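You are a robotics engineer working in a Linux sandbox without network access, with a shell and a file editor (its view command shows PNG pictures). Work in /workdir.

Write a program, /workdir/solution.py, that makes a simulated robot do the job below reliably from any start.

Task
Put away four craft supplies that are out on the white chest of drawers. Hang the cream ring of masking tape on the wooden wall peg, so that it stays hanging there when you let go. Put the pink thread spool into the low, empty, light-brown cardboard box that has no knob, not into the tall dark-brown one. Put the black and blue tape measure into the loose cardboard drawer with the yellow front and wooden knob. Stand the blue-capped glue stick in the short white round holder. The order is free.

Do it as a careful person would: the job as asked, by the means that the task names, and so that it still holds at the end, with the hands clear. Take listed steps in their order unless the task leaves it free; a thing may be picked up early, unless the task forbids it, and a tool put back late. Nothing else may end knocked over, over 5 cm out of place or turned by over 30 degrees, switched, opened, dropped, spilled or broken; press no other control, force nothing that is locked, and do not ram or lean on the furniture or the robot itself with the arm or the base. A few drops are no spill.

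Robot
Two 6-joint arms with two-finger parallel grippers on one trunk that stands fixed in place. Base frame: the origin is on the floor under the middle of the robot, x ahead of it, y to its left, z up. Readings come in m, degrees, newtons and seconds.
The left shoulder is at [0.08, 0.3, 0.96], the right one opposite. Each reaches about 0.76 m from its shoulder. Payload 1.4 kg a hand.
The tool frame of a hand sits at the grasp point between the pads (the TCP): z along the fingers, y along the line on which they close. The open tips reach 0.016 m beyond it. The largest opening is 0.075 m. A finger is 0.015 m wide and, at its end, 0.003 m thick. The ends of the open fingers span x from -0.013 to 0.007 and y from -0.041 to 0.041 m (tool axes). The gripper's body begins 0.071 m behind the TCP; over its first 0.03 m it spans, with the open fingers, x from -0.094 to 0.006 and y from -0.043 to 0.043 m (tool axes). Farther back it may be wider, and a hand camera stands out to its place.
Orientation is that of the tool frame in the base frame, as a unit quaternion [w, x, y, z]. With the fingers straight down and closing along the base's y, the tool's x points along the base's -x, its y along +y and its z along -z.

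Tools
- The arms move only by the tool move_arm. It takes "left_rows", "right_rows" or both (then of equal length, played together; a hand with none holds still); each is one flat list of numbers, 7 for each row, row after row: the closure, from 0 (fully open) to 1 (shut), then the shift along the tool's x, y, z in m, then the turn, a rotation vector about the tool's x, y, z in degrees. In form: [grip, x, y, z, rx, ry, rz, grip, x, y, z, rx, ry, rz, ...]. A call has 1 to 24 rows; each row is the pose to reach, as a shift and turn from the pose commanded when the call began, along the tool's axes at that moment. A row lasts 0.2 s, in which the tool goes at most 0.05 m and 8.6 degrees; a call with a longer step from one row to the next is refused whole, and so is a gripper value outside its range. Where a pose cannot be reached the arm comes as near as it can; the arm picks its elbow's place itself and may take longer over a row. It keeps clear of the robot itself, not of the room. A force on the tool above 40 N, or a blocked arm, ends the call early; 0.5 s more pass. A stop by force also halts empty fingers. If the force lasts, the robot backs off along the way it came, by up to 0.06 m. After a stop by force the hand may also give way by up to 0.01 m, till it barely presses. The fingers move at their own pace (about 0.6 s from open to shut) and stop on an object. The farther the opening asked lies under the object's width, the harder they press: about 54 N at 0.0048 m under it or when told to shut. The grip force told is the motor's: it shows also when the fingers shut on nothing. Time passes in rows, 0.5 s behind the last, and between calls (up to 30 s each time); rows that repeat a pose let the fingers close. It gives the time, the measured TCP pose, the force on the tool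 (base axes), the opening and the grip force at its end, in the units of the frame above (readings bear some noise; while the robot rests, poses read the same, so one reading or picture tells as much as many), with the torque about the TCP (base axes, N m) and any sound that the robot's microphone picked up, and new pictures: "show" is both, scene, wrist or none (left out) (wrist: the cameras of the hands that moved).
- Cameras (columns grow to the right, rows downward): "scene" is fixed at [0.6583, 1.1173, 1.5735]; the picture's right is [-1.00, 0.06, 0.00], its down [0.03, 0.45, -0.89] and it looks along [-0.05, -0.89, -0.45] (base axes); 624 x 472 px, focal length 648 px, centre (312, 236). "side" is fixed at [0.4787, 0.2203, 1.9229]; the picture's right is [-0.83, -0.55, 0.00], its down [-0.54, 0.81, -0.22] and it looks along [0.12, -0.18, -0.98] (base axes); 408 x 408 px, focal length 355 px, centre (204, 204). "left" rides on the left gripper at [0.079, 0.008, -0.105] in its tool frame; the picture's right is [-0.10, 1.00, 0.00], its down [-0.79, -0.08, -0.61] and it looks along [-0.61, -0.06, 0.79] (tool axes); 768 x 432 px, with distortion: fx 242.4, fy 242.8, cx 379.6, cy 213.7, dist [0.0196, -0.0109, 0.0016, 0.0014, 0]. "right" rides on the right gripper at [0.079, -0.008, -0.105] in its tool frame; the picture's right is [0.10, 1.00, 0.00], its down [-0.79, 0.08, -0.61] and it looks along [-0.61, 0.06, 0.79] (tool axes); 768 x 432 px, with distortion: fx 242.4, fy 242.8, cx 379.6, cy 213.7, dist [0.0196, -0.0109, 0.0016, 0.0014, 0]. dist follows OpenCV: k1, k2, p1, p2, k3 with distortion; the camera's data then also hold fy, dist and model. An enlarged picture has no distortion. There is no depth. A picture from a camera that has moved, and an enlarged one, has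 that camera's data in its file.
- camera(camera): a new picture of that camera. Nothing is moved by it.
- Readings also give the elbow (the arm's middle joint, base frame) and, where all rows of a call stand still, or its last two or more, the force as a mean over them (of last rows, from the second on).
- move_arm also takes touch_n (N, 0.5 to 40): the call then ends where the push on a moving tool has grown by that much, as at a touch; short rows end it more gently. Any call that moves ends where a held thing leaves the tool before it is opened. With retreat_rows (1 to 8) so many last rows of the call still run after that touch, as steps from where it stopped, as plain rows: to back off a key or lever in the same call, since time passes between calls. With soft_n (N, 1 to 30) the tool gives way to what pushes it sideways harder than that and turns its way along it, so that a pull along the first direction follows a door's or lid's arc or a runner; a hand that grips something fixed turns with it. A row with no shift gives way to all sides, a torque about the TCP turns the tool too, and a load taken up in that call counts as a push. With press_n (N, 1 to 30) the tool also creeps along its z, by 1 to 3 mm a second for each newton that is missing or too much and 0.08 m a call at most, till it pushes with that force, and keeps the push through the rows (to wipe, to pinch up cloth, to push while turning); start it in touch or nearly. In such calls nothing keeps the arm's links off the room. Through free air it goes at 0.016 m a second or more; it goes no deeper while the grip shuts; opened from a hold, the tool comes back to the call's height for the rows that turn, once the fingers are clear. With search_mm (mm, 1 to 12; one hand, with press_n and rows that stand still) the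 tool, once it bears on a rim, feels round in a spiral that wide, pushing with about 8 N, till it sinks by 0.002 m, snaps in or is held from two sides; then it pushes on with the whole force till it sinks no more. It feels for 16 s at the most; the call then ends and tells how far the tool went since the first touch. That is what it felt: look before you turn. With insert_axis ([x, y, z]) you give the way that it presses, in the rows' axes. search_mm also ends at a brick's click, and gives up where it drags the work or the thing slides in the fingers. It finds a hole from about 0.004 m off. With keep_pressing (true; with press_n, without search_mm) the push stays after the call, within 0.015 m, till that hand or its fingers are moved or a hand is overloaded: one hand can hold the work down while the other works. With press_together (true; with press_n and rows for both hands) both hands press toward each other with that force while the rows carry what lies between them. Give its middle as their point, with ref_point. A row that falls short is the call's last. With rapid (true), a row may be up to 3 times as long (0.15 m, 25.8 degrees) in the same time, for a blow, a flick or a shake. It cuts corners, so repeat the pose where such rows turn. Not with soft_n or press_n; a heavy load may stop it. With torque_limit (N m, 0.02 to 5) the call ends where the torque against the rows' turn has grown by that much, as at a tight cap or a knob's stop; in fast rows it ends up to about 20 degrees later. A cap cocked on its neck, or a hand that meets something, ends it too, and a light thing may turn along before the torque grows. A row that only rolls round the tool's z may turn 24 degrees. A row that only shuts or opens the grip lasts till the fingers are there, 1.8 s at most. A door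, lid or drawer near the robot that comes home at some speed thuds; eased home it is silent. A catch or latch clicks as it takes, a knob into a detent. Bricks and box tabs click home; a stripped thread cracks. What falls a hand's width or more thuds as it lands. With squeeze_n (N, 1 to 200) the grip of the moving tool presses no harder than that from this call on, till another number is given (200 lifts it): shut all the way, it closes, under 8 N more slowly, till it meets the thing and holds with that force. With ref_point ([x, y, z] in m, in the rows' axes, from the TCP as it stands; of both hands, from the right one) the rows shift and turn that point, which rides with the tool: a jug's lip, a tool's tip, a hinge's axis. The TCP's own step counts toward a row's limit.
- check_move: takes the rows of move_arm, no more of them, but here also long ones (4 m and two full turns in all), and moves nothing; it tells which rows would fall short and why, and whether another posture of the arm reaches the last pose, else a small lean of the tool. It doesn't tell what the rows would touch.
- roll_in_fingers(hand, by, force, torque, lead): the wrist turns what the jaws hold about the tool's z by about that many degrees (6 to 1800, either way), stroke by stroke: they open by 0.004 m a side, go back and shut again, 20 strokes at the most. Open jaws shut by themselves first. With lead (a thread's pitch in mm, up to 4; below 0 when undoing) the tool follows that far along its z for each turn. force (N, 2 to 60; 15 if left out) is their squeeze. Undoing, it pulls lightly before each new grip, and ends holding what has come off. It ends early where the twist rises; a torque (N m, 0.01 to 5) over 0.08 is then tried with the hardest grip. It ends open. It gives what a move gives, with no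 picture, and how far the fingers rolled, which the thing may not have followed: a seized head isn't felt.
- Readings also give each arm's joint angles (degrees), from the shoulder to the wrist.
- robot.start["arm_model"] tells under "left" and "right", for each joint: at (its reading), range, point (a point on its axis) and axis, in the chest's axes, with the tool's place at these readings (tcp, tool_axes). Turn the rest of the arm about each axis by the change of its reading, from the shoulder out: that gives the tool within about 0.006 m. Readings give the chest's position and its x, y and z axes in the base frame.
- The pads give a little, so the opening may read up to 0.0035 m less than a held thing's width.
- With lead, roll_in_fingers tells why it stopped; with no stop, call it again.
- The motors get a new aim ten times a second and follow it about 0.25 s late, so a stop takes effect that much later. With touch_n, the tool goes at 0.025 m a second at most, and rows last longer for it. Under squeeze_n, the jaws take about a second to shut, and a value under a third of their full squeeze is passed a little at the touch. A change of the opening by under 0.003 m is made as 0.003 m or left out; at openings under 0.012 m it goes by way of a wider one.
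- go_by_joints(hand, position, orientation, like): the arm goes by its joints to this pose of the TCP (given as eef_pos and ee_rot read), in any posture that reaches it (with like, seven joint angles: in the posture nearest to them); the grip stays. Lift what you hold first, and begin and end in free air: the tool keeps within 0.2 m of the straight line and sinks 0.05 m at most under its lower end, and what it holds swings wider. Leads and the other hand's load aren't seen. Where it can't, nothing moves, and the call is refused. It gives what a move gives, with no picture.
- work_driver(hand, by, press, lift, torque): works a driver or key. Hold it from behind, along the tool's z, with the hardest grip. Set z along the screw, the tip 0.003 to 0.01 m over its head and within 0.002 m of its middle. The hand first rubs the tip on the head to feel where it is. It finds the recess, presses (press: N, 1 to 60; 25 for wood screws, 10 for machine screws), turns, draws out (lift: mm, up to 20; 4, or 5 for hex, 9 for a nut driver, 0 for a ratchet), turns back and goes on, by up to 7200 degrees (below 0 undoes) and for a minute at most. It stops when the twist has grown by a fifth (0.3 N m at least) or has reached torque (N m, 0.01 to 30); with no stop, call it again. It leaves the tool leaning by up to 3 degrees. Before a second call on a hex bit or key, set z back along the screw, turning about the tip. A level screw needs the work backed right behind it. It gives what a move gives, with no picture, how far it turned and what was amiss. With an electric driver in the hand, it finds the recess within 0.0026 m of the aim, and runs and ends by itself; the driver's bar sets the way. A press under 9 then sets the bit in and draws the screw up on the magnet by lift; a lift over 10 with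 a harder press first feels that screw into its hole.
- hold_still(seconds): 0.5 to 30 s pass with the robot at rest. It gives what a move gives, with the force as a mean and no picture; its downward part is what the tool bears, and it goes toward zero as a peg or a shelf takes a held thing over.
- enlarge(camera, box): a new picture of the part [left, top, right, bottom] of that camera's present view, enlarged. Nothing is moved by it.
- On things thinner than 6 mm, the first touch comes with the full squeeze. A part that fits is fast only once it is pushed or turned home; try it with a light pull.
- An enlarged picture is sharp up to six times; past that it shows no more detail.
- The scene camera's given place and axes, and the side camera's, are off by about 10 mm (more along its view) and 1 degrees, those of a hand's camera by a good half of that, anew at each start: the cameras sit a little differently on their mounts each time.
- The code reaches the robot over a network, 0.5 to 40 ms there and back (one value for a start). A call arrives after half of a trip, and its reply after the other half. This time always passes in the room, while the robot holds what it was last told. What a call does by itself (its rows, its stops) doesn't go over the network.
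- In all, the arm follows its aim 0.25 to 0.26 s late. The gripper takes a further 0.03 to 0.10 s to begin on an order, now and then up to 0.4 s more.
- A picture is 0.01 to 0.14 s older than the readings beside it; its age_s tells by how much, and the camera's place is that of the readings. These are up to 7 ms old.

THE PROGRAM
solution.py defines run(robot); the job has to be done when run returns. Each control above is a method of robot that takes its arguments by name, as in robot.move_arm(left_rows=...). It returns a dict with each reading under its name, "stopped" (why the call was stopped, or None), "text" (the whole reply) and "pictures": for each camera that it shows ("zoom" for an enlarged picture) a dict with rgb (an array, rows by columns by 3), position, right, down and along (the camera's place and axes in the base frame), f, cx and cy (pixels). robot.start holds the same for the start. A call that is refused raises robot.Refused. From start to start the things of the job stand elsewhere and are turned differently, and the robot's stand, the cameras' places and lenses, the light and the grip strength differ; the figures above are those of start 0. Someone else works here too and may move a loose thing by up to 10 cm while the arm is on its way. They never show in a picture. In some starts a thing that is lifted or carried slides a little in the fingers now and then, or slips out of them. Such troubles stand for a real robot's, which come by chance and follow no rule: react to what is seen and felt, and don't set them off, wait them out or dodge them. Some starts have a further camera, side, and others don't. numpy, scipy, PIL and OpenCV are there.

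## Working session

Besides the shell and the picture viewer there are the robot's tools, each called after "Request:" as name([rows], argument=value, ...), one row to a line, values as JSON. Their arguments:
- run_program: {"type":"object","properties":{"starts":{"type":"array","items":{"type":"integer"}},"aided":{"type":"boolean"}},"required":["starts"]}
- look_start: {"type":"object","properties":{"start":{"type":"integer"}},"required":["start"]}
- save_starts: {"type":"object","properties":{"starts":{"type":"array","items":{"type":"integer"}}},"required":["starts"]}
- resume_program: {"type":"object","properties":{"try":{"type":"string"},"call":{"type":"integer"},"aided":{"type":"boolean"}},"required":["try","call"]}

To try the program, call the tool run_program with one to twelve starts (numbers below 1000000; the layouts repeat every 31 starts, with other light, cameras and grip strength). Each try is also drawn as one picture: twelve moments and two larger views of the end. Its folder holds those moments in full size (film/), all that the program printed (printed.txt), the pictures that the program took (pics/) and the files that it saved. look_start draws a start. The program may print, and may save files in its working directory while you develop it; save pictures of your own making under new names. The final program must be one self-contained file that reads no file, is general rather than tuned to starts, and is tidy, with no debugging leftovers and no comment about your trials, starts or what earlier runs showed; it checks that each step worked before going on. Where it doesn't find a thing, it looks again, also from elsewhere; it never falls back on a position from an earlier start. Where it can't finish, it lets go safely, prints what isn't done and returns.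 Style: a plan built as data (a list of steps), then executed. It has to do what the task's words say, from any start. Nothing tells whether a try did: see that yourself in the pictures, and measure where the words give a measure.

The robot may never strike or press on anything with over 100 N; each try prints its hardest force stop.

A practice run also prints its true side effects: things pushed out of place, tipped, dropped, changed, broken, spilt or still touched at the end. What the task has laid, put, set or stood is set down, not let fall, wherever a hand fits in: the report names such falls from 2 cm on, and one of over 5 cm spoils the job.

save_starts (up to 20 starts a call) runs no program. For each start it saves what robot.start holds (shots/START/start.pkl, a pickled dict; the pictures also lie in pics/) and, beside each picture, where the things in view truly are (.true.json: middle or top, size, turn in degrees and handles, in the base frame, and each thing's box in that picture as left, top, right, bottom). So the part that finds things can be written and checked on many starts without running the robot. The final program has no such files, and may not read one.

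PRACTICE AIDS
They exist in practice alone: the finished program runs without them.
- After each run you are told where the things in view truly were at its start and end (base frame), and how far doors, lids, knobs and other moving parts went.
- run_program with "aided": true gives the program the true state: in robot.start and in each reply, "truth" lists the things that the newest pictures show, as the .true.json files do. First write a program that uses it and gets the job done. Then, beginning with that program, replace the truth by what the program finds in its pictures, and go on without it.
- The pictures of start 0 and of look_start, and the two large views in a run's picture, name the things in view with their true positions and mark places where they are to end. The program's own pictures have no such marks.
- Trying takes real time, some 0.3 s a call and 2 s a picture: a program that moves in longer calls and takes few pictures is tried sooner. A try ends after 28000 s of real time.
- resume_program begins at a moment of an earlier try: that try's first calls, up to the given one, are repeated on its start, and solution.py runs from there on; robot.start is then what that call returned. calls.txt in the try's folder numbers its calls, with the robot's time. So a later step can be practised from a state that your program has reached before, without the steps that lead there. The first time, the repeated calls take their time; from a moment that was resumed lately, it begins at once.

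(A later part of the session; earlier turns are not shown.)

```bash
cd /workdir && wc -l src/* && cat src/b_cat.py && cat src/g_plan.py
```

```text
  221 src/a_geom.py
   82 src/b_cat.py
  231 src/c_pic.py
   60 src/d_arm.py
  210 src/e_world.py
  198 src/f_find.py
  345 src/g_plan.py
   24 src/h_steps.py
  337 src/i_work.py
 1708 total


# ---------------------------------------------------------------------------------------------
# What things look like.  Each shape has its origin in the middle of its foot.
# ---------------------------------------------------------------------------------------------

def finger(side):
    """One finger's parts in the tool frame, with the jaws shut."""
    def section(z, back, inner, outer):
        return [(x * MM, side * y * MM, z * MM) for x in (back, 7) for y in (inner, outer)]
    cuts = [section(16, -6, 0.1, 2.1), section(-12, -30, 0.75, 7), section(-55, -69, 3.9, 25)]
    return [Part('black', cuts[0] + cuts[1]), Part('black', cuts[1] + cuts[2])]


def chest_top():
    """The top of the chest, with the only two edges that stand out sharply: the front and the left."""
    top = block('white', (0, CHEST_DEPTH), (-CHEST_WIDTH, 0), (-0.5 * MM, 0))
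    top.outer.edges = top.outer.edges[(top.outer.edges[:, 0, :2] == 0).any(1)]
    return top


def rings(diameter, *heights):
    return np.array([(x, y, z) for z in heights for x, y in circle(diameter, sides=8)]) * MM


def lying(half_width, half_height, axis=Y):
    return pose(Z * half_width * MM, axis * 90 * DEG) @ pose(-Z * half_height * MM)


@dataclass
class Kind:
    parts: list
    mark: str                # its most telling colour
    marks: np.ndarray        # points at which that colour shows from above
    repeats: int = 0         # the turn in degrees after which it looks the same; 0 if it is round
    toppled: tuple = ()      # the poses in which it can rest besides upright
    proof: str = None        # the colour that must show too, where a shadow could pass for the first

    def __post_init__(self):
        self.corners = np.vstack([part.outer.corners for part in self.parts])
        self.centre = (self.corners.min(0) + self.corners.max(0)) / 2
        self.skin = thinned(np.vstack([part.outer.edges[:, 0] for part in self.parts]), 8 * MM)


def thinned(points, spacing):
    return points[np.unique((points / spacing).round(), axis=0, return_index=True)[1]]


CHEST_HEIGHT, CHEST_DEPTH, CHEST_WIDTH = 0.84, 0.474, 0.9
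MEASURE_OUTLINE = np.vstack([circle(67, 0, 33)[:17], [(-34, 4), (-30, 0), (30, 0), (34, 4)]])
ON_EDGE = turned(X, 90 * DEG)
KINDS = {
    'spool': Kind([lathed('pink', (4, 26.5), (36, 26.5)), lathed('grey', (0, 30), (4, 30)),
                   lathed('grey', (36, 30), (40, 30))],
                  'pink', rings(10, 10, 22), toppled=(lying(15, 20),)),
    'glue': Kind([lathed('blue', (61, 24), (94, 24), (97.5, 18)), lathed('grey', (0, 24), (61, 24))],
                 'blue', rings(12, 70, 88), toppled=(lying(12, 48),)),
    'measure': Kind([Part('black', apply(ON_EDGE, prism(MEASURE_OUTLINE, -15, 15))),
                     Part('blue', apply(ON_EDGE, prism(circle(54, 0, 34, 24), -16, 16))),
                     edgeless(Part('black', apply(ON_EDGE, prism(oblong(34, 24, 0, 34), -16.3, 16.3))))],
                    'black', rings(40, 30, 55) * (1, 0.3, 1), 180, (lying(16, 33, X),), 'blue'),
    'ring': Kind([cup('cream', 112, 25, 18, 'buff', floor=0)], 'cream', rings(96, 12, 24)),
    'tumbler': Kind([cup('sky', 70, 130, 3)], 'sky', rings(50, 20, 110)),
    'holder': Kind([cup('grey', 72, 95, 3, 'card')], 'card', rings(48, 95)),
    'tall box': Kind([open_box('brown', 95, 70, 108, 6)], 'brown', rings(55, 15, 60), 180),
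    'drawer': Kind([open_box('card', 104, 77.5, 53.5, 2.5), Part('yellow', prism(oblong(1, 80, 52.5), 0, 55)),
                    moved(pose((0.053, 0, 0.0275), Y * 90 * DEG), lathed('tan', (0, 6), (11, 14), (16, 8), sides=12))],
                   'card', rings(65, 8, 45), 360),
    'box': Kind([open_box('tan', 100, 80, 50, 2.5)], 'tan', rings(65, 8, 45), 180),
    'stamp': Kind([Part('wood', prism(oblong(59, 29), 3, 16)), lathed('wood', (10, 15), (48, 12), sides=12),
                   lathed('wood', (30, 6), (56, 26), (64, 29), (72, 24), (77, 12), sides=12)],
                  'wood', rings(14, 15, 62), 180),
    'peg': Kind([Part('wood', prism(oblong(8, 60, 4), -57, 43)),
                 moved(turned(Y, -90 * DEG), lathed('wood', (0, 12), (86, 12), sides=16))],
                'wood', apply(turned(Y, 90 * DEG), rings(50, 0)) * (1, 1, 1.6)),
}
LANDMARKS = ('glue', 'ring', 'tumbler', 'peg')      # the things that nothing else resembles
FINGERS = {'finger+': 1, 'finger-': -1}
SHAPES = {name: kind.parts for name, kind in KINDS.items()}
SHAPES.update({name: finger(side) for name, side in FINGERS.items()})
SHAPES['palm'] = [block('black', (-0.095, 0.007), (-0.045, 0.045), (-0.095, -0.058))]
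SHAPES['chest'] = [chest_top()]


# ---------------------------------------------------------------------------------------------
# Room to move in
# ---------------------------------------------------------------------------------------------

AMPLE = 0.03      # more room than this counts for no more
FIXTURES = [
    block('white', (0, CHEST_DEPTH), (-CHEST_WIDTH, 0), (-0.2, 0)),      # the chest
    block('grey', (-0.3, 0.5), (-1, 0.5), (-0.3, -0.06)),                # its knobs, the bench, the stand
    block('grey', (CHEST_DEPTH, 0.7), (-1, 0.5), (-0.1, 0.7)),           # the wall
    block('wood', (0.2, 0.5), (-1, 0.1), (0.49, 0.7)),                   # the shelf
    block('black', (0.4, 0.5), (-1, -0.07), (0.3, 0.5)),                 # its brackets
    block('wood', (0, 0.35), (0.14, 0.5), (-0.1, 0.08)),                 # the press on the bench
    block('wood', (0.06, 0.23), (0.18, 0.5), (0, 0.23)),                 # its screw and handle
]


class Obstacles:
    def __init__(self, world, names, fixtures=FIXTURES):
        self.parts = [(part, pose()) for part in fixtures]
        self.parts += [(part, world.estimate(name)) for name in names for part in SHAPES[name]]

    def distances(self, points, radii=0):
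        """How far balls round the points (..., n, 3) are from the nearest obstacle, up to AMPLE."""
        flat, radii = points.reshape(-1, 3), np.broadcast_to(radii, points.shape[:-1]).ravel()
        lowest = flat[:, 2] - radii - AMPLE
        distances = np.full(len(flat), AMPLE)
        for part, T in self.parts:
            corners = apply(T, part.outer.corners)
            low, high = corners.min(0), corners.max(0)
            near = np.flatnonzero(lowest < high[2])
            for axis in range(3):
                near = near[np.abs(flat[near, axis] - (low + high)[axis] / 2) < (high - low)[axis] / 2 + radii[near] + AMPLE]
            distances[near] = np.minimum(distances[near], part.distance(apply(inv(T), flat[near])) - radii[near])
        return distances.reshape(points.shape[:-1])

    def room(self, points, radii=0):
        return self.distances(points, radii).min(-1)


def finger_points():
    """Points on the skin of the finger that opens toward +y, with the jaws shut."""
    tip, root = (part.outer.corners for part in SHAPES['finger+'])
    across = np.array([(0, 0, 1, 0), (1, 0, 0, 0), (0, 1, 0, 0), (0, 0, 0, 1), (0, 0.5, 0, 0.5)])
    return np.vstack([np.linspace(across @ tip[:4], across @ tip[4:], 6).reshape(-1, 3),
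                      np.linspace(across @ root[:4], across @ root[4:], 7)[1:].reshape(-1, 3)])


FINGER_POINTS = finger_points()
# Balls (x, y, z, radius in the tool frame) round a finger's foot, the palm, the motor and the camera.
FOOT_BALLS = np.array([(x, 15, -63, 11) for x in range(-86, 0, 14)]) * MM
HAND_BALLS = np.array([*((x, y, -81, 17) for x in (-80, -56, -32, -8) for y in (-29, 0, 29)),
                       *((-44, 0, z, 33) for z in (-120, -150, -180)),
                       *((x, 0, -120, 12) for x in (0, 20, 40, 60))]) * MM
CAMERA_BEHIND_LENS, CAMERA_RADIUS = 0.011, 0.021


def arm_room(world, hand, obstacles, postures, opening):
    """The room that an arm and its hand have in postures (guesses, n, 6), with the jaws at `opening`."""
    arm, links = world.arms[hand], world.links(hand, postures)
    tool = links[5] @ arm.tool
    finger = np.vstack([np.pad(FINGER_POINTS, ((0, 0), (0, 1))), FOOT_BALLS])
    finger = finger + np.multiply.outer(np.reshape(opening, (-1, 1, 1)), (0, 0.5, 0, 0))
    camera = apply(world.estimate((hand, 'mount')), -CAMERA_BEHIND_LENS * Z[None])
    balls = [(apply(tool, finger[..., :3] * (1, side, 1)), finger[0, 0, :, 3]) for side in (1, -1)]
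    for points, _ in balls:      # over the chest top the fingers make do with a third of the room
        points[..., 2] = np.minimum(3 * (points[..., 2] - 2 * MM), np.maximum(points[..., 2], 0.018))
    balls += [(apply(tool, HAND_BALLS[:, :3]), HAND_BALLS[:, 3]), (apply(tool, camera), [CAMERA_RADIUS]),
              (apply(links[2], np.linspace(arm.points[2], arm.points[3], 6)), [0.04] * 6),
              (apply(links[3], np.array([arm.points[4], 1.6 * arm.points[4] - 0.6 * arm.wrist])), [0.04] * 2)]
    points, radii = zip(*balls)
    return obstacles.room(np.concatenate(points, -2), np.concatenate(radii))


# ---------------------------------------------------------------------------------------------
# Planning how to take a thing, carry it and set it down
# ---------------------------------------------------------------------------------------------

IMPOSSIBLE = 50                          # the cost from which on a plan is not carried out
PAD = np.array([-3, 0, 3]) * MM          # the middle of the pads in the tool frame
APPROACH = 0.075                         # length of the straight way to a grasp
FULL_TURN = (-4, 4)


def shortage(have, need, wish):
    """The cost of having less than one wishes; below `need` it is IMPOSSIBLE."""
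    return 3 * ((wish - have).clip(0) / wish) ** 2 + (have < need) * IMPOSSIBLE * (1 + (need - have) / wish)


def line(end, shift, count):
    """Poses (guesses, count, 4, 4) from `end` on along `shift`."""
    return shifted(end[:, None], shift[:, None] * np.linspace(0, 1, count)[:, None])


@dataclass
class Grip:
    """A way to pinch a thing: its width there and the ranges of the pinched point, in millimetres."""
    width: float
    x: tuple = (0, 0)
    y: tuple = (0, 0)
    z: tuple = (0, 0)
    spin: tuple = FULL_TURN      # of the whole grip about the thing's z
    turn: float = 0              # degrees from closing along the thing's y to closing along its z

    def bounds(self):
        pinched = np.array([self.x, self.y, self.z]) * MM
        return np.vstack([pinched, self.spin, (-1, 1), FULL_TURN, (0, 1), (4 * MM, 18 * MM), (0, 7 * MM)])

    def taking(self, T, choices):
        """For a thing at T: the tool's pose in the thing's frame, the way up from there, the opening."""
        spin, side, pitch, slant, gap, toward_tips = choices[:, 3:].T
        grasp = (turned(Z, spin) @ pose(choices[:, :3], X * self.turn * DEG) @ turned(Z, np.pi * (side > 0))
                 @ turned(Y, np.pi + pitch) @ pose(-PAD - np.outer(toward_tips, Z)))
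        way = unit(Z * (1 - slant[:, None]) - (T @ grasp)[:, :3, 2] * slant[:, None])
        return grasp, APPROACH * way, np.minimum(self.width * MM + 2 * gap, JAW_SPAN)


def leaning(choices):
    yaw, toward, lean = choices[:, :3].T
    return turned(Z, toward) @ turned(Y, lean) @ turned(Z, yaw - toward)


@dataclass
class Into:
    """The goal of resting in an open container; `leans` are costs of leaning by 0, 45, 90 ... degrees."""
    name: str
    leans: tuple
    hover = 0.018      # the height over its last pose at which the thing is checked a last time
    gap = 5 * MM       # by which each finger lets go

    def bounds(self):
        return np.array([FULL_TURN, FULL_TURN, (0, np.pi), (-0.025, 0.025), (-0.025, 0.025), (0, 0.035), (0, 1)])

    def setting(self, T, thing, grasp, choices):
        """For the container at T: the thing's last pose, the ways in and out, and what they cost."""
        lean, x, y, drop, slant = choices[:, 2:].T
        walls = SHAPES[self.name][0]
        rest = leaning(choices)
        lowest = apply(rest, KINDS[thing].corners)[..., 2].min(-1)
        place = np.stack([x, y, walls.cavity.corners[:, 2].min() + drop - lowest], -1)
        rest = T @ shifted(rest, place - middle_of(thing, rest) * (1, 1, 0))
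        way = Z - (rest @ grasp)[:, :3, 2] * (1, 1, 0) * slant[:, None]
        way *= np.maximum(walls.high[2] + 0.025 - self.hover - drop, 0.03)[:, None]
        cost = np.interp(lean, np.linspace(0, np.pi, len(self.leans)), self.leans) + 20 * np.hypot(x, y)
        cost += np.interp(drop, (0, 0.014, 0.035), (0, 4, 25))
        return rest, way, way + Z * self.hover, cost

    def holds(self, T, thing, thing_pose):
        middle = apply(inv(T), middle_of(thing, thing_pose)[None])
        return SHAPES[self.name][0].cavity.distance(middle)[0] < 0


@dataclass
class Onto:
    """The goal of a ring hanging on the peg."""
    name: str
    hover, gap = 0.025, 17 * MM
    LENGTH, RADIUS, BORE = 0.086, 0.006, 0.038

    def bounds(self):
        return np.array([FULL_TURN, FULL_TURN, (0, 30 * DEG), (0.025, 0.062)])

    def setting(self, T, thing, grasp, choices):
        lean, out = choices[:, 2:].T
        rest = T @ turned(Y, -90 * DEG) @ leaning(choices)
        axis, outward = rest[:, :3, 2], -T[:3, 0]
        upward = unit(Z - axis * axis[:, 2:])
        bearing = place_of(T) + outward * out[:, None] + Z * (self.RADIUS + KINDS[thing].centre[2] * np.abs(axis[:, 2:]))
        rest = shifted(rest, bearing - self.BORE * upward - middle_of(thing, rest))
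        way = outward * (self.LENGTH - out + 0.04 + self.BORE * np.sin(lean))[:, None]
        return rest, way, 0.07 * axis, 2 * (lean / (20 * DEG)) ** 2 + 2 * ((out - 0.035) / 0.025) ** 2

    def holds(self, T, thing, thing_pose):
        x, y, z = apply(inv(T), middle_of(thing, thing_pose)[None])[0]
        return -self.LENGTH + 0.008 < x < 0 and np.hypot(y, z) < self.BORE + 0.008


class Aside:
    """The goal of resting on the bare chest top, best upright or with its head toward the robot."""
    name, hover, gap = 'chest', 0.018, 10 * MM

    def bounds(self):
        return np.array([FULL_TURN, FULL_TURN, (-1, 1), (0.06, 0.3), (-0.44, -0.06)])

    def setting(self, T, thing, grasp, choices):
        kind = KINDS[thing]
        yaw, spin, toppled = choices[:, :3].T
        rests = np.array([pose(), *kind.toppled])[(toppled > 0) * len(kind.toppled)]
        rest = T @ pose(np.pad(choices[:, 3:], ((0, 0), (0, 1))), np.outer(yaw, Z)) @ rests
        rest = rest @ turned(Z, np.pi * (spin > 0) if kind.repeats else spin)
        way = np.tile(0.05 * Z, (len(rest), 1))
        return rest, way, way + Z * self.hover, (toppled > 0) * (8 + 6 * rest[:, 0, 2])


ASIDE = Aside()


@dataclass
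class Plan:
    hand: str
    thing: str
    goal: object
    grip: Grip
    take: np.ndarray       # the choices for Grip.taking
    put: np.ndarray        # the choices for the goal's setting
    cost: float


def drawn(bounds, count):
    """Random choices, of which a good share lie right on a lower bound."""
    low, high = bounds.T
    return RANDOM.uniform(low - 0.5 * (high - low) * (low == 0), high, (count, len(bounds))).clip(low, high)


evolve_plans = functools.partial(evolve, batch=3000)


class Planner:
    """Weighs the ways in which one hand may take a thing and bring it to its goal."""

    def __init__(self, world, hand, thing, goal, grip):
        self.world, self.hand, self.thing, self.goal, self.grip = world, hand, thing, goal, grip
        self.skin = KINDS[thing].skin
        self.all = Obstacles(world, world.things())
        self.others = Obstacles(world, [name for name in world.things() if name != thing])

    def plan(self, take, put, cost):
        return Plan(self.hand, self.thing, self.goal, self.grip, take, put, cost)

    def judged(self, legs, cost):
        """Adds the cost of legs, each (tool poses, opening, obstacles, needed room, the load's poses)."""
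        solved = [self.world.posture_for(self.hand, tools) for tools, *_ in legs]
        cost = cost + sum(shortage(freedom.min(1), 0, 15 * DEG) for _, freedom in solved)
        worth = np.flatnonzero(cost < IMPOSSIBLE)
        worth = worth[np.argsort(cost[worth] + RANDOM.exponential(3, len(worth)))[:350]]
        crowding = np.full(len(cost), 10.0 * IMPOSSIBLE)
        crowding[worth] = 0
        for (_, opening, obstacles, need, loads), (postures, _) in zip(legs, solved):
            if len(worth):
                room = arm_room(self.world, self.hand, obstacles, postures[worth], opening[worth])
                crowding[worth] += shortage(room.min(1), 2 * MM, 0.018) + shortage(room[:, -1], 8 * MM, AMPLE) / 3
                room = self.others.room(apply(loads[worth], self.skin))
                crowding[worth] += shortage(room.min(1), need, 0.014)
        return cost + crowding

    def take_leg(self, choices):
        T = self.world.estimate(self.thing)
        grasp, way, opening = self.grip.taking(T, choices)
        tools = line(T @ grasp, way, 4)
        askew = np.abs(tools[:, 0, 2, 1])
        cost = 30 * askew ** 2 + 2 * IMPOSSIBLE * (askew > 0.5) + norm(way[:, :2]) / APPROACH + 600 * choices[:, -1]
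        return grasp, (tools, opening, self.all, -3 * MM, (tools @ inv(grasp)[:, None])[:, 1:]), cost

    def put_leg(self, grasp, choices):
        rest, way_in, way_out, cost = self.goal.setting(self.world.estimate(self.goal.name), self.thing, grasp, choices)
        loads = line(shifted(rest, Z * self.goal.hover), way_in, 5)
        tools = np.concatenate([line(rest @ grasp, way_out, 3), loads @ grasp[..., None, :, :]], 1)
        return (tools, np.full(len(rest), min(self.grip.width * MM + 2 * self.goal.gap, JAW_SPAN)), self.others, 1 * MM, loads), cost

    def takes(self):
        """A varied stock of choices by which the thing can be taken; it may be empty."""
        bounds, stock = self.grip.bounds(), []

        def cost(guesses, _):
            _, leg, costs = self.take_leg(guesses.clip(*bounds.T))
            costs = self.judged([leg], costs)
            stock.extend(guesses[costs < IMPOSSIBLE].clip(*bounds.T))
            return costs
        for side in (-1, 1, -1, 1):
            guesses = drawn(bounds, 10000)
            bounds[4] = guesses[:, 4] = side
            if evolve_plans(cost, guesses, range(1))[1] > IMPOSSIBLE / 10:
                evolve_plans(cost, guesses, range(9), brood=300)
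        return np.array(stock)

    def whole(self, takes):
        """The best plan for a thing that is not yet in the hand."""
        bounds = np.vstack([self.grip.bounds(), self.goal.bounds()])
        split = len(self.grip.bounds())

        def cost(guesses, _):
            take, put = np.split(guesses.clip(*bounds.T), [split], 1)
            grasp, taking, take_cost = self.take_leg(take)
            putting, put_cost = self.put_leg(grasp, put)
            swing = norm(turn_of(inv(taking[0][:, 0]) @ putting[0][:, 0]))
            return self.judged([taking, putting], take_cost + put_cost + 0.3 * swing)
        guesses = np.hstack([RANDOM.choice(takes, 20000), drawn(self.goal.bounds(), 20000)])
        best, least = evolve_plans(cost, guesses, range(14), keep=40, brood=300)
        return self.plan(*np.split(best.clip(*bounds.T), [split]), least)

    def rest_of(self, plan):
        """The plan made anew for the thing as it now sits in the hand."""
        bounds, grasp = self.goal.bounds(), inv(self.world.estimate(self.thing))

        def cost(guesses, _):
            leg, put_cost = self.put_leg(grasp, guesses.clip(*bounds.T))
            swing = norm(turn_of(inv(self.world.tool(self.hand)) @ leg[0][:, 0]))
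            return self.judged([leg], put_cost + 0.6 * swing)
        guesses = drawn(bounds, 5000)
        if plan.goal is self.goal:
            guesses[:300] = plan.put + RANDOM.normal(0, 0.03, (300, len(bounds))) * np.ptp(bounds, axis=1)
            guesses[0] = plan.put
        best, least = evolve_plans(cost, guesses, range(8), brood=200)
        return self.plan(plan.take, best.clip(*bounds.T), least)


def best_plan(world, thing, goal, grips, detour):
    """The best way to bring a thing to its goal, or at the extra cost `detour` to set it aside first."""
    stocks = [(hand, grip, Planner(world, hand, thing, goal, grip).takes()) for hand in HANDS for grip in grips]
    options = [(IMPOSSIBLE + detour, None)]
    for target, extra in ((goal, 0), (goal, 0), (ASIDE, detour)):
        if min(options, key=first)[0] > extra + 5:
            plans = [Planner(world, hand, thing, target, grip).whole(takes) for hand, grip, takes in stocks if len(takes)]
            options += [(plan.cost + extra, plan) for plan in plans if plan.cost < IMPOSSIBLE]
    return min(options, key=first)[1]


def route(world, hand, end):
    """Postures from the present one to `end` that keep the arm and its load clear, and the least room."""
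    start, obstacles = world.posture[hand], Obstacles(world, world.things())
    load = [apply(world.estimate(name), KINDS[name].skin[::2]) for name in world.things(hand)]
    arm = world.arms[hand]
    share = np.linspace(0, 1, 21)[:, None]

    def paths(bends):
        bulge = 4 * share * (1 - share) * (bends[:, None, :6] + bends[:, None, 6:] * (2 * share - 1))
        return start + (end - start) * share + bulge

    def room(postures):
        tools = world.links(hand, postures)[5] @ arm.tool
        return np.min([arm_room(world, hand, obstacles, postures, world.opening[hand]),
                       *(obstacles.room(apply(tools, points)) for points in load)], axis=0)

    def cost(bends, _):
        postures = paths(bends)[:, 1:-1]
        cramped = (AMPLE - room(postures)) / AMPLE
        beyond = (np.abs(postures - arm.limits.mean(1)) - np.ptp(arm.limits, axis=1) / 2 + 3 * DEG).clip(0)
        straight = (arm.straight + LEAST_BEND - postures[..., 2]).clip(0)
        return (cramped ** 2 + 4 * cramped.clip(0.7) - 2.8).sum(1) + 30 * (beyond.sum(2) + straight).sum(1) + 2 * norm(bends)
    bends = np.zeros(12)
    if cost(bends[None], None)[0] > 0.3:
        bends, _ = evolve(cost, np.vstack([bends, RANDOM.normal(0, 12 * DEG, (200, 12))]), range(8), keep=20, brood=100)
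    path = paths(bends[None])
    return path[0], room(path)[0, 2:-2].min()
```

```bash
cd /workdir && cat src/h_steps.py && cat src/i_work.py
```

```text
# ---------------------------------------------------------------------------------------------
# The job
# ---------------------------------------------------------------------------------------------

@dataclass
class Step:
    words: str
    thing: str
    goal: object
    grips: list
    squeeze: float      # newtons


STEPS = [
    Step('put the tape measure into the drawer', 'measure', Into('drawer', (0, 5, 2, 5, 5)),
         [Grip(32, x=(-8, 8), z=(36, 48), spin=(0, 0)),
          Grip(67, x=(-4, 4), y=(-5, 5), z=(33, 33), spin=(0, 0), turn=90)], 35),
    Step('stand the glue stick in the holder', 'glue', Into('holder', (0, 15, 99, 99, 99)), [Grip(24, z=(45, 87))], 25),
    Step('put the thread spool into the box', 'spool', Into('box', (0, 4, 1, 4, 0)),
         [Grip(30, z=(14, 28)), Grip(40, x=(-6, 6), z=(20, 20), turn=90)], 25),
    Step('hang the masking tape on the peg', 'ring', Onto('peg'), [Grip(19, y=(47, 47), z=(18, 24))], 30),
]

ROUNDS, ATTEMPTS = 2, 8
PARKED = np.radians([0, -25, 105, 70, 90, 0])
# Postures high over the chest from which a hand's camera looks at it: two for a first survey, then others.
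SURVEY = np.radians([[25, -15, 91, 74, 95, 8], [62, -8, 68, 76, 122, -105]])
ELSEWHERE = np.radians([[38, -3, 54, 80, 106, -105], [45, -15, 70, 70, 110, -60], [10, -20, 80, 75, 80, 0]])
LOOKOUTS = [(hand, posture) for postures in (ELSEWHERE, SURVEY) for hand in HANDS for posture in postures]
BRISK, STEADY, GENTLE = 0.04, 0.02, 0.008      # metres a row
TOUCH = 20                                     # newtons, well above the joints' friction


class Setback(Exception):
    """Something has not gone as planned, so the step has to be thought over."""


class Hands:
    """Moves the arms and keeps the world up to date with what they read."""

    def __init__(self, robot, world):
        self.robot, self.world = robot, world
        self.closure = dict.fromkeys(HANDS, 0)
        self.held_at = {}      # the opening with which each full hand took its load

    def send(self, hand, poses, **options):
        """Plays poses given in the tool's present frame; tells whether a touch has cut them short."""
        rows = np.column_stack([np.full(len(poses), self.closure[hand]), place_of(poses), turn_of(poses) / DEG])
        try:
            reply = self.robot.move_arm(**{f'{hand}_rows': rows.ravel().tolist()}, **options)
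        except self.robot.Refused as refusal:
            raise Setback(f'a move was refused: {refusal}')
        self.world.read(reply)
        for name in self.world.things(hand):
            if self.world.opening[hand] < self.held_at[hand] - 8 * MM:
                self.world.forget(name)
                raise Setback(f'the {name} has left the fingers')
        if reply['stopped'] and 'touch_n' not in options:
            raise Setback(f'the arm was stopped: {reply["stopped"]}')
        return bool(reply['stopped'])

    def follow(self, hand, postures, pace, **options):
        """Goes through closely spaced postures, easing in and out."""
        arm, path = self.world.arms[hand], np.vstack([self.world.posture[hand], postures])
        tools = arm.tool_at(path)
        steps = inv(tools[:-1]) @ tools[1:]
        effort = np.maximum(norm(place_of(steps)) / pace, norm(turn_of(steps)) / (7 * DEG))
        progress = np.concatenate([[0], np.cumsum(effort)])
        count = int(np.ceil(progress[-1] * 1.1)) + 2
        speeds = np.minimum(np.minimum(np.arange(1, count + 1), np.arange(count, 0, -1)), 2)
        marks = np.concatenate([[0], np.cumsum(speeds) / speeds.sum(), [1]]) * progress[-1]
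        tools = arm.tool_at(np.column_stack([np.interp(marks, progress, joint) for joint in path.T]))
        for i in range(0, len(tools) - 1, 24):
            if self.send(hand, inv(tools[i]) @ tools[i + 1:i + 25], **options):
                break

    def swing(self, hand, posture):
        self.follow(hand, np.linspace(self.world.posture[hand], posture, 30), BRISK)

    def travel(self, hand, posture):
        """Goes to a posture round whatever is in the way."""
        if norm(posture - self.world.posture[hand]) > 5 * DEG:
            path, room = route(self.world, hand, posture)
            if room < 0:
                raise Setback('there is no free way')
            self.follow(hand, path, BRISK * (0.75 if self.world.things(hand) else 1))

    def reach(self, hand, target, pace=STEADY, tolerance=2 * MM, **options):
        """Goes straight to a true pose of the tool, and makes up for the joints' give."""
        for _ in range(3):
            start = self.world.tool(hand)
            step = inv(start) @ target
            if norm(place_of(step)) < tolerance and norm(turn_of(step)) < tolerance / 0.08:
                break
            shares = np.linspace(0.1, 1, 10)[:, None]
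            postures, _ = self.world.posture_for(hand, start @ pose(shares * place_of(step), shares * turn_of(step)))
            self.follow(hand, postures, pace, **options)

    def set_jaws(self, hand, opening, **options):
        self.closure[hand] = float(np.clip(1 - opening / JAW_SPAN, 0, 1))
        self.send(hand, pose(np.zeros((6 if options else 3, 3))), **options)

    def photograph(self, hand):
        return self.robot.camera(camera=hand)['pictures'][hand]


class Worker:
    """Carries out steps, checking each move and starting over after a setback."""

    def __init__(self, robot):
        self.world = World(robot.start)
        self.hands = Hands(robot, self.world)
        self.white = {}                               # each camera's colour cast
        self.lookouts = itertools.cycle(LOOKOUTS)
        self.alarms = dict.fromkeys(KINDS, 0)         # how often each thing has failed to show
        self.active = HANDS[0]                        # the hand that was last sent out
        self.way_back = None                          # a free pose for it, while it is down among things
        self.plan = None                              # by which it has taken its load

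    # Looking

    def get_bearings(self):
        """Raises the hands and finds the chest and everything on it."""
        world, hands = self.world, self.hands
        for hand in HANDS:
            hands.reach(hand, shifted(world.tool(hand), (-0.03, 0, 0.13)), BRISK, tolerance=0.03)
            hands.swing(hand, PARKED)
        for postures in (SURVEY, ELSEWHERE):
            shots = {hand: [] for hand in HANDS}
            for hand in HANDS:
                for posture in postures:
                    hands.swing(hand, posture)
                    shots[hand].append((world.posture[hand], hands.photograph(hand)))
                hands.swing(hand, PARKED)
            self.survey(shots)
            if len(world.missing) < len(KINDS) / 3:
                break
        self.search(KINDS)

    def survey(self, shots):
        """Works out the stand, the things and the cameras' colours from each hand's postures and pictures."""
        world = self.world
        world.start_afresh()
        self.white = {hand: rough_white([data for _, data in shots[hand]]) for hand in HANDS}

        def studied(study):
            present, views = dict(world.posture), []
            for hand in HANDS:
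                own = [study(hand, Picture(data, self.white[hand])) for world.posture[hand], data in shots[hand]]
                self.white[hand] = np.float32(self.white[hand] * Finder(world, own).leftover_cast())
                views += own
            world.posture = present
            return views
        world.find_chest(studied(world.view))
        for names, needed in ((LANDMARKS, FOUND), (KINDS, CERTAIN), (KINDS, FOUND)):
            studied(world.absorb)
            Finder(world, studied(world.absorb)).find(world.missing & set(names), needed, 2 * RESTING_DOUBT)
        studied(world.absorb)

    def look(self, hand, load_shows=True):
        """Takes a picture, learns from it and checks the things in it."""
        world = self.world
        view = world.absorb(hand, Picture(self.hands.photograph(hand), self.white[hand]))
        for name in world.things(hand) if load_shows else ():
            Finder(world, [view]).follow_load(hand, name)
        finder = Finder(world, [world.view(hand, view.picture)])
        for name in world.things():
            finder.review(name)
        finder.find(set(KINDS) - set(world.anchors), CERTAIN)
        return finder.views[0]

    def search(self, names):
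        """Looks for missing things from here and then from one place after another; tells whether all are found."""
        world, views = self.world, []
        if world.missing & set(names):
            views.append(self.look(self.active))
        for _ in LOOKOUTS:
            if not world.missing & set(names):
                break
            hand, posture = next(self.lookouts)
            if hand == self.active or not world.things(self.active):
                self.bring_up(hand, posture)
                views = [*views[-2:], self.look(hand)]
                Finder(world, views).find(world.missing & set(names), FOUND)
        return not world.missing & set(names)

    def watch(self, names, planned, load_shows=True):
        """Looks, and gives up the plan if what it was made for has changed."""
        world = self.world
        self.look(self.active, load_shows)
        for name in world.missing & set(names):
            self.alarms[name] += 1
            if self.alarms[name] <= 2:
                raise Setback(f'the {name} does not show')
            world.missing.discard(name)
        for name, before in planned.items():
            change = inv(before) @ world.estimate(name)
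            strayed = norm(middle_of(name, change) - KINDS[name].centre) > 0.01
            if strayed or name in names and norm(turn_of(change)) > 12 * DEG:
                raise Setback(f'the {name} is not where it was')

    def snapshot(self):
        return {name: self.world.estimate(name) for name in KINDS if name in self.world.anchors}

    def is_done(self, step):
        world = self.world
        return (not world.missing & {step.thing, step.goal.name} and not world.holders[step.thing]
                and step.goal.holds(world.estimate(step.goal.name), step.thing, world.estimate(step.thing)))

    # Handling

    def bring_up(self, hand, posture):
        """Moves a hand to a posture, with the other out of its way."""
        self.hands.travel(HANDS[hand == 'left'], PARKED)
        self.active = hand
        self.hands.travel(hand, posture)

    def back_off(self):
        """Brings the hand out from among the things, and opens it if it is shut on nothing."""
        hand = self.active
        if self.way_back is not None:
            self.hands.reach(hand, self.way_back, tolerance=0.01)
            self.way_back = None
        if self.hands.closure[hand] == 1 and not self.world.things(hand):
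            self.hands.set_jaws(hand, JAW_SPAN)

    def take(self, plan, squeeze):
        world, hands, hand, planned = self.world, self.hands, plan.hand, self.snapshot()

        def aim(share):
            grasp, way, _ = plan.grip.taking(world.estimate(plan.thing), plan.take[None])
            return shifted(world.estimate(plan.thing) @ grasp, share * way)[0]
        self.bring_up(hand, world.posture_for(hand, aim(1))[0])
        self.watch([plan.thing], planned)
        self.way_back = aim(1)
        hands.set_jaws(hand, plan.grip.taking(pose(), plan.take[None])[2][0])
        hands.reach(hand, aim(1), tolerance=5 * MM)
        for share in (0.5, 0):
            hands.reach(hand, aim(share), STEADY if share else GENTLE)
            self.watch([plan.thing], planned)
        hands.reach(hand, aim(0), GENTLE)
        self.grasp(plan, squeeze)
        self.back_off()

    def grasp(self, plan, squeeze):
        world, hand, thing = self.world, plan.hand, plan.thing
        opening, before = world.opening[hand], world.tool(hand)
        world.handled.add(thing)
        self.hands.set_jaws(hand, 0, squeeze_n=squeeze)
        if abs(world.opening[hand] - plan.grip.width * MM) > 6 * MM:
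            world.missing.add(thing)
            self.hands.set_jaws(hand, opening)
            raise Setback(f'the jaws did not shut on the {thing}')
        held = inv(before) @ world.estimate(thing)
        pinched = apply(held @ turned(Z, plan.take[3]), plan.take[None, :3])[0]
        world.put(thing, shifted(held, -Y * pinched[1]), HELD_DOUBT / 2, hand)
        self.hands.held_at[hand], self.plan = world.opening[hand], plan

    def deliver(self, goal):
        """Brings the held thing to a goal, or sets it aside if that can't be done in the present grip."""
        world, hands, hand, thing = self.world, self.hands, self.plan.hand, self.plan.thing
        self.look(hand)
        for goal in (goal, ASIDE):
            plan = Planner(world, hand, thing, goal, self.plan.grip).rest_of(self.plan)
            if plan.cost < IMPOSSIBLE:
                break
        else:
            raise Setback(f'there is no room to set the {thing} down')
        names, planned = [thing, goal.name], self.snapshot()

        def aim(hover, way_in=0, way_out=0):
            grasp = inv(world.estimate(thing))
            rest, inward, outward, _ = goal.setting(world.estimate(goal.name), thing, grasp, plan.put[None])
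            return shifted(rest @ grasp, hover * goal.hover * Z + way_in * inward + way_out * outward)[0]
        self.bring_up(hand, world.posture_for(hand, aim(1, 1))[0])
        self.watch(names, planned)
        self.way_back = aim(1, 1)
        for share in (0.85, 0.4, 0):
            hands.reach(hand, aim(1, share))
            self.watch(names, planned, load_shows=share > 0.5)
        hands.reach(hand, aim(0), GENTLE, touch_n=TOUCH)
        self.release(goal.gap, aim(0, way_out=1))

    def release(self, gap, way_back):
        """Lets the held thing go, backs off and sees where it has come to rest."""
        world, hand, thing = self.world, self.plan.hand, self.plan.thing
        world.put(thing, world.pose_of(thing), LOOSE_DOUBT)
        world.stowed.add(thing)
        self.way_back = way_back
        self.hands.set_jaws(hand, world.opening[hand] + 2 * (gap + MM))
        self.back_off()
        Finder(world, [self.look(hand)]).follow_released(thing)

    def lower_load(self):
        """The last resort: sets the held thing down on whatever is below it."""
        above = self.world.tool(self.active)
        self.hands.reach(self.active, shifted(above, -Z * above[2, 3]), GENTLE, touch_n=TOUCH)
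        self.release(ASIDE.gap, above)

    # Steps

    def tried(self, action, *arguments):
        """Runs an action, and reports a setback instead of passing it on."""
        try:
            return action(*arguments)
        except Setback as setback:
            print(f'Setback: {setback}.')

    def advance(self, step):
        """Does what a step needs next; tells whether nothing more can be done for it."""
        world = self.world
        self.back_off()
        if not self.search([step.thing, step.goal.name]):
            print(f'Cannot find the {" or the ".join(world.missing & {step.thing, step.goal.name})}.')
            return True
        if self.is_done(step):
            world.stowed.add(step.thing)
            return True
        if not world.holders[step.thing]:
            world.stowed.discard(step.thing)
            was_set_aside = self.plan and self.plan.thing == step.thing and self.plan.goal is ASIDE
            plan = best_plan(world, step.thing, step.goal, step.grips, 40 if was_set_aside else 8)
            if not plan:
                world.missing.add(step.thing)
                raise Setback(f'there is no way to take the {step.thing}')
            self.take(plan, step.squeeze)
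        self.deliver(self.plan.goal)
        return False

    def carry_out(self, step):
        """Works at a step until it is seen to be done or the attempts are spent, and leaves the hand empty."""
        for _ in range(ATTEMPTS):
            if self.tried(self.advance, step):
                break
        for way_out in ((self.deliver, ASIDE), (self.deliver, ASIDE), (self.lower_load,)):
            self.tried(self.back_off)
            if self.world.things(self.active):
                self.tried(*way_out)

    def withdraw(self):
        """Takes the hands clear and looks over the chest once more."""
        self.back_off()
        for hand in (self.active, HANDS[self.active == 'left']):
            self.hands.travel(hand, PARKED)
        for hand in HANDS:
            self.look(hand)


def run(robot):
    worker, left_to_do = Worker(robot), STEPS
    worker.tried(worker.get_bearings)
    for _ in range(ROUNDS):
        if left_to_do and worker.white:
            for step in left_to_do:
                worker.carry_out(step)
            worker.tried(worker.withdraw)
            left_to_do = [step for step in STEPS if not worker.is_done(step)]
    for step in STEPS:
        print(f'{"Not done" if step in left_to_do else "Done"}: {step.words}.')
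```

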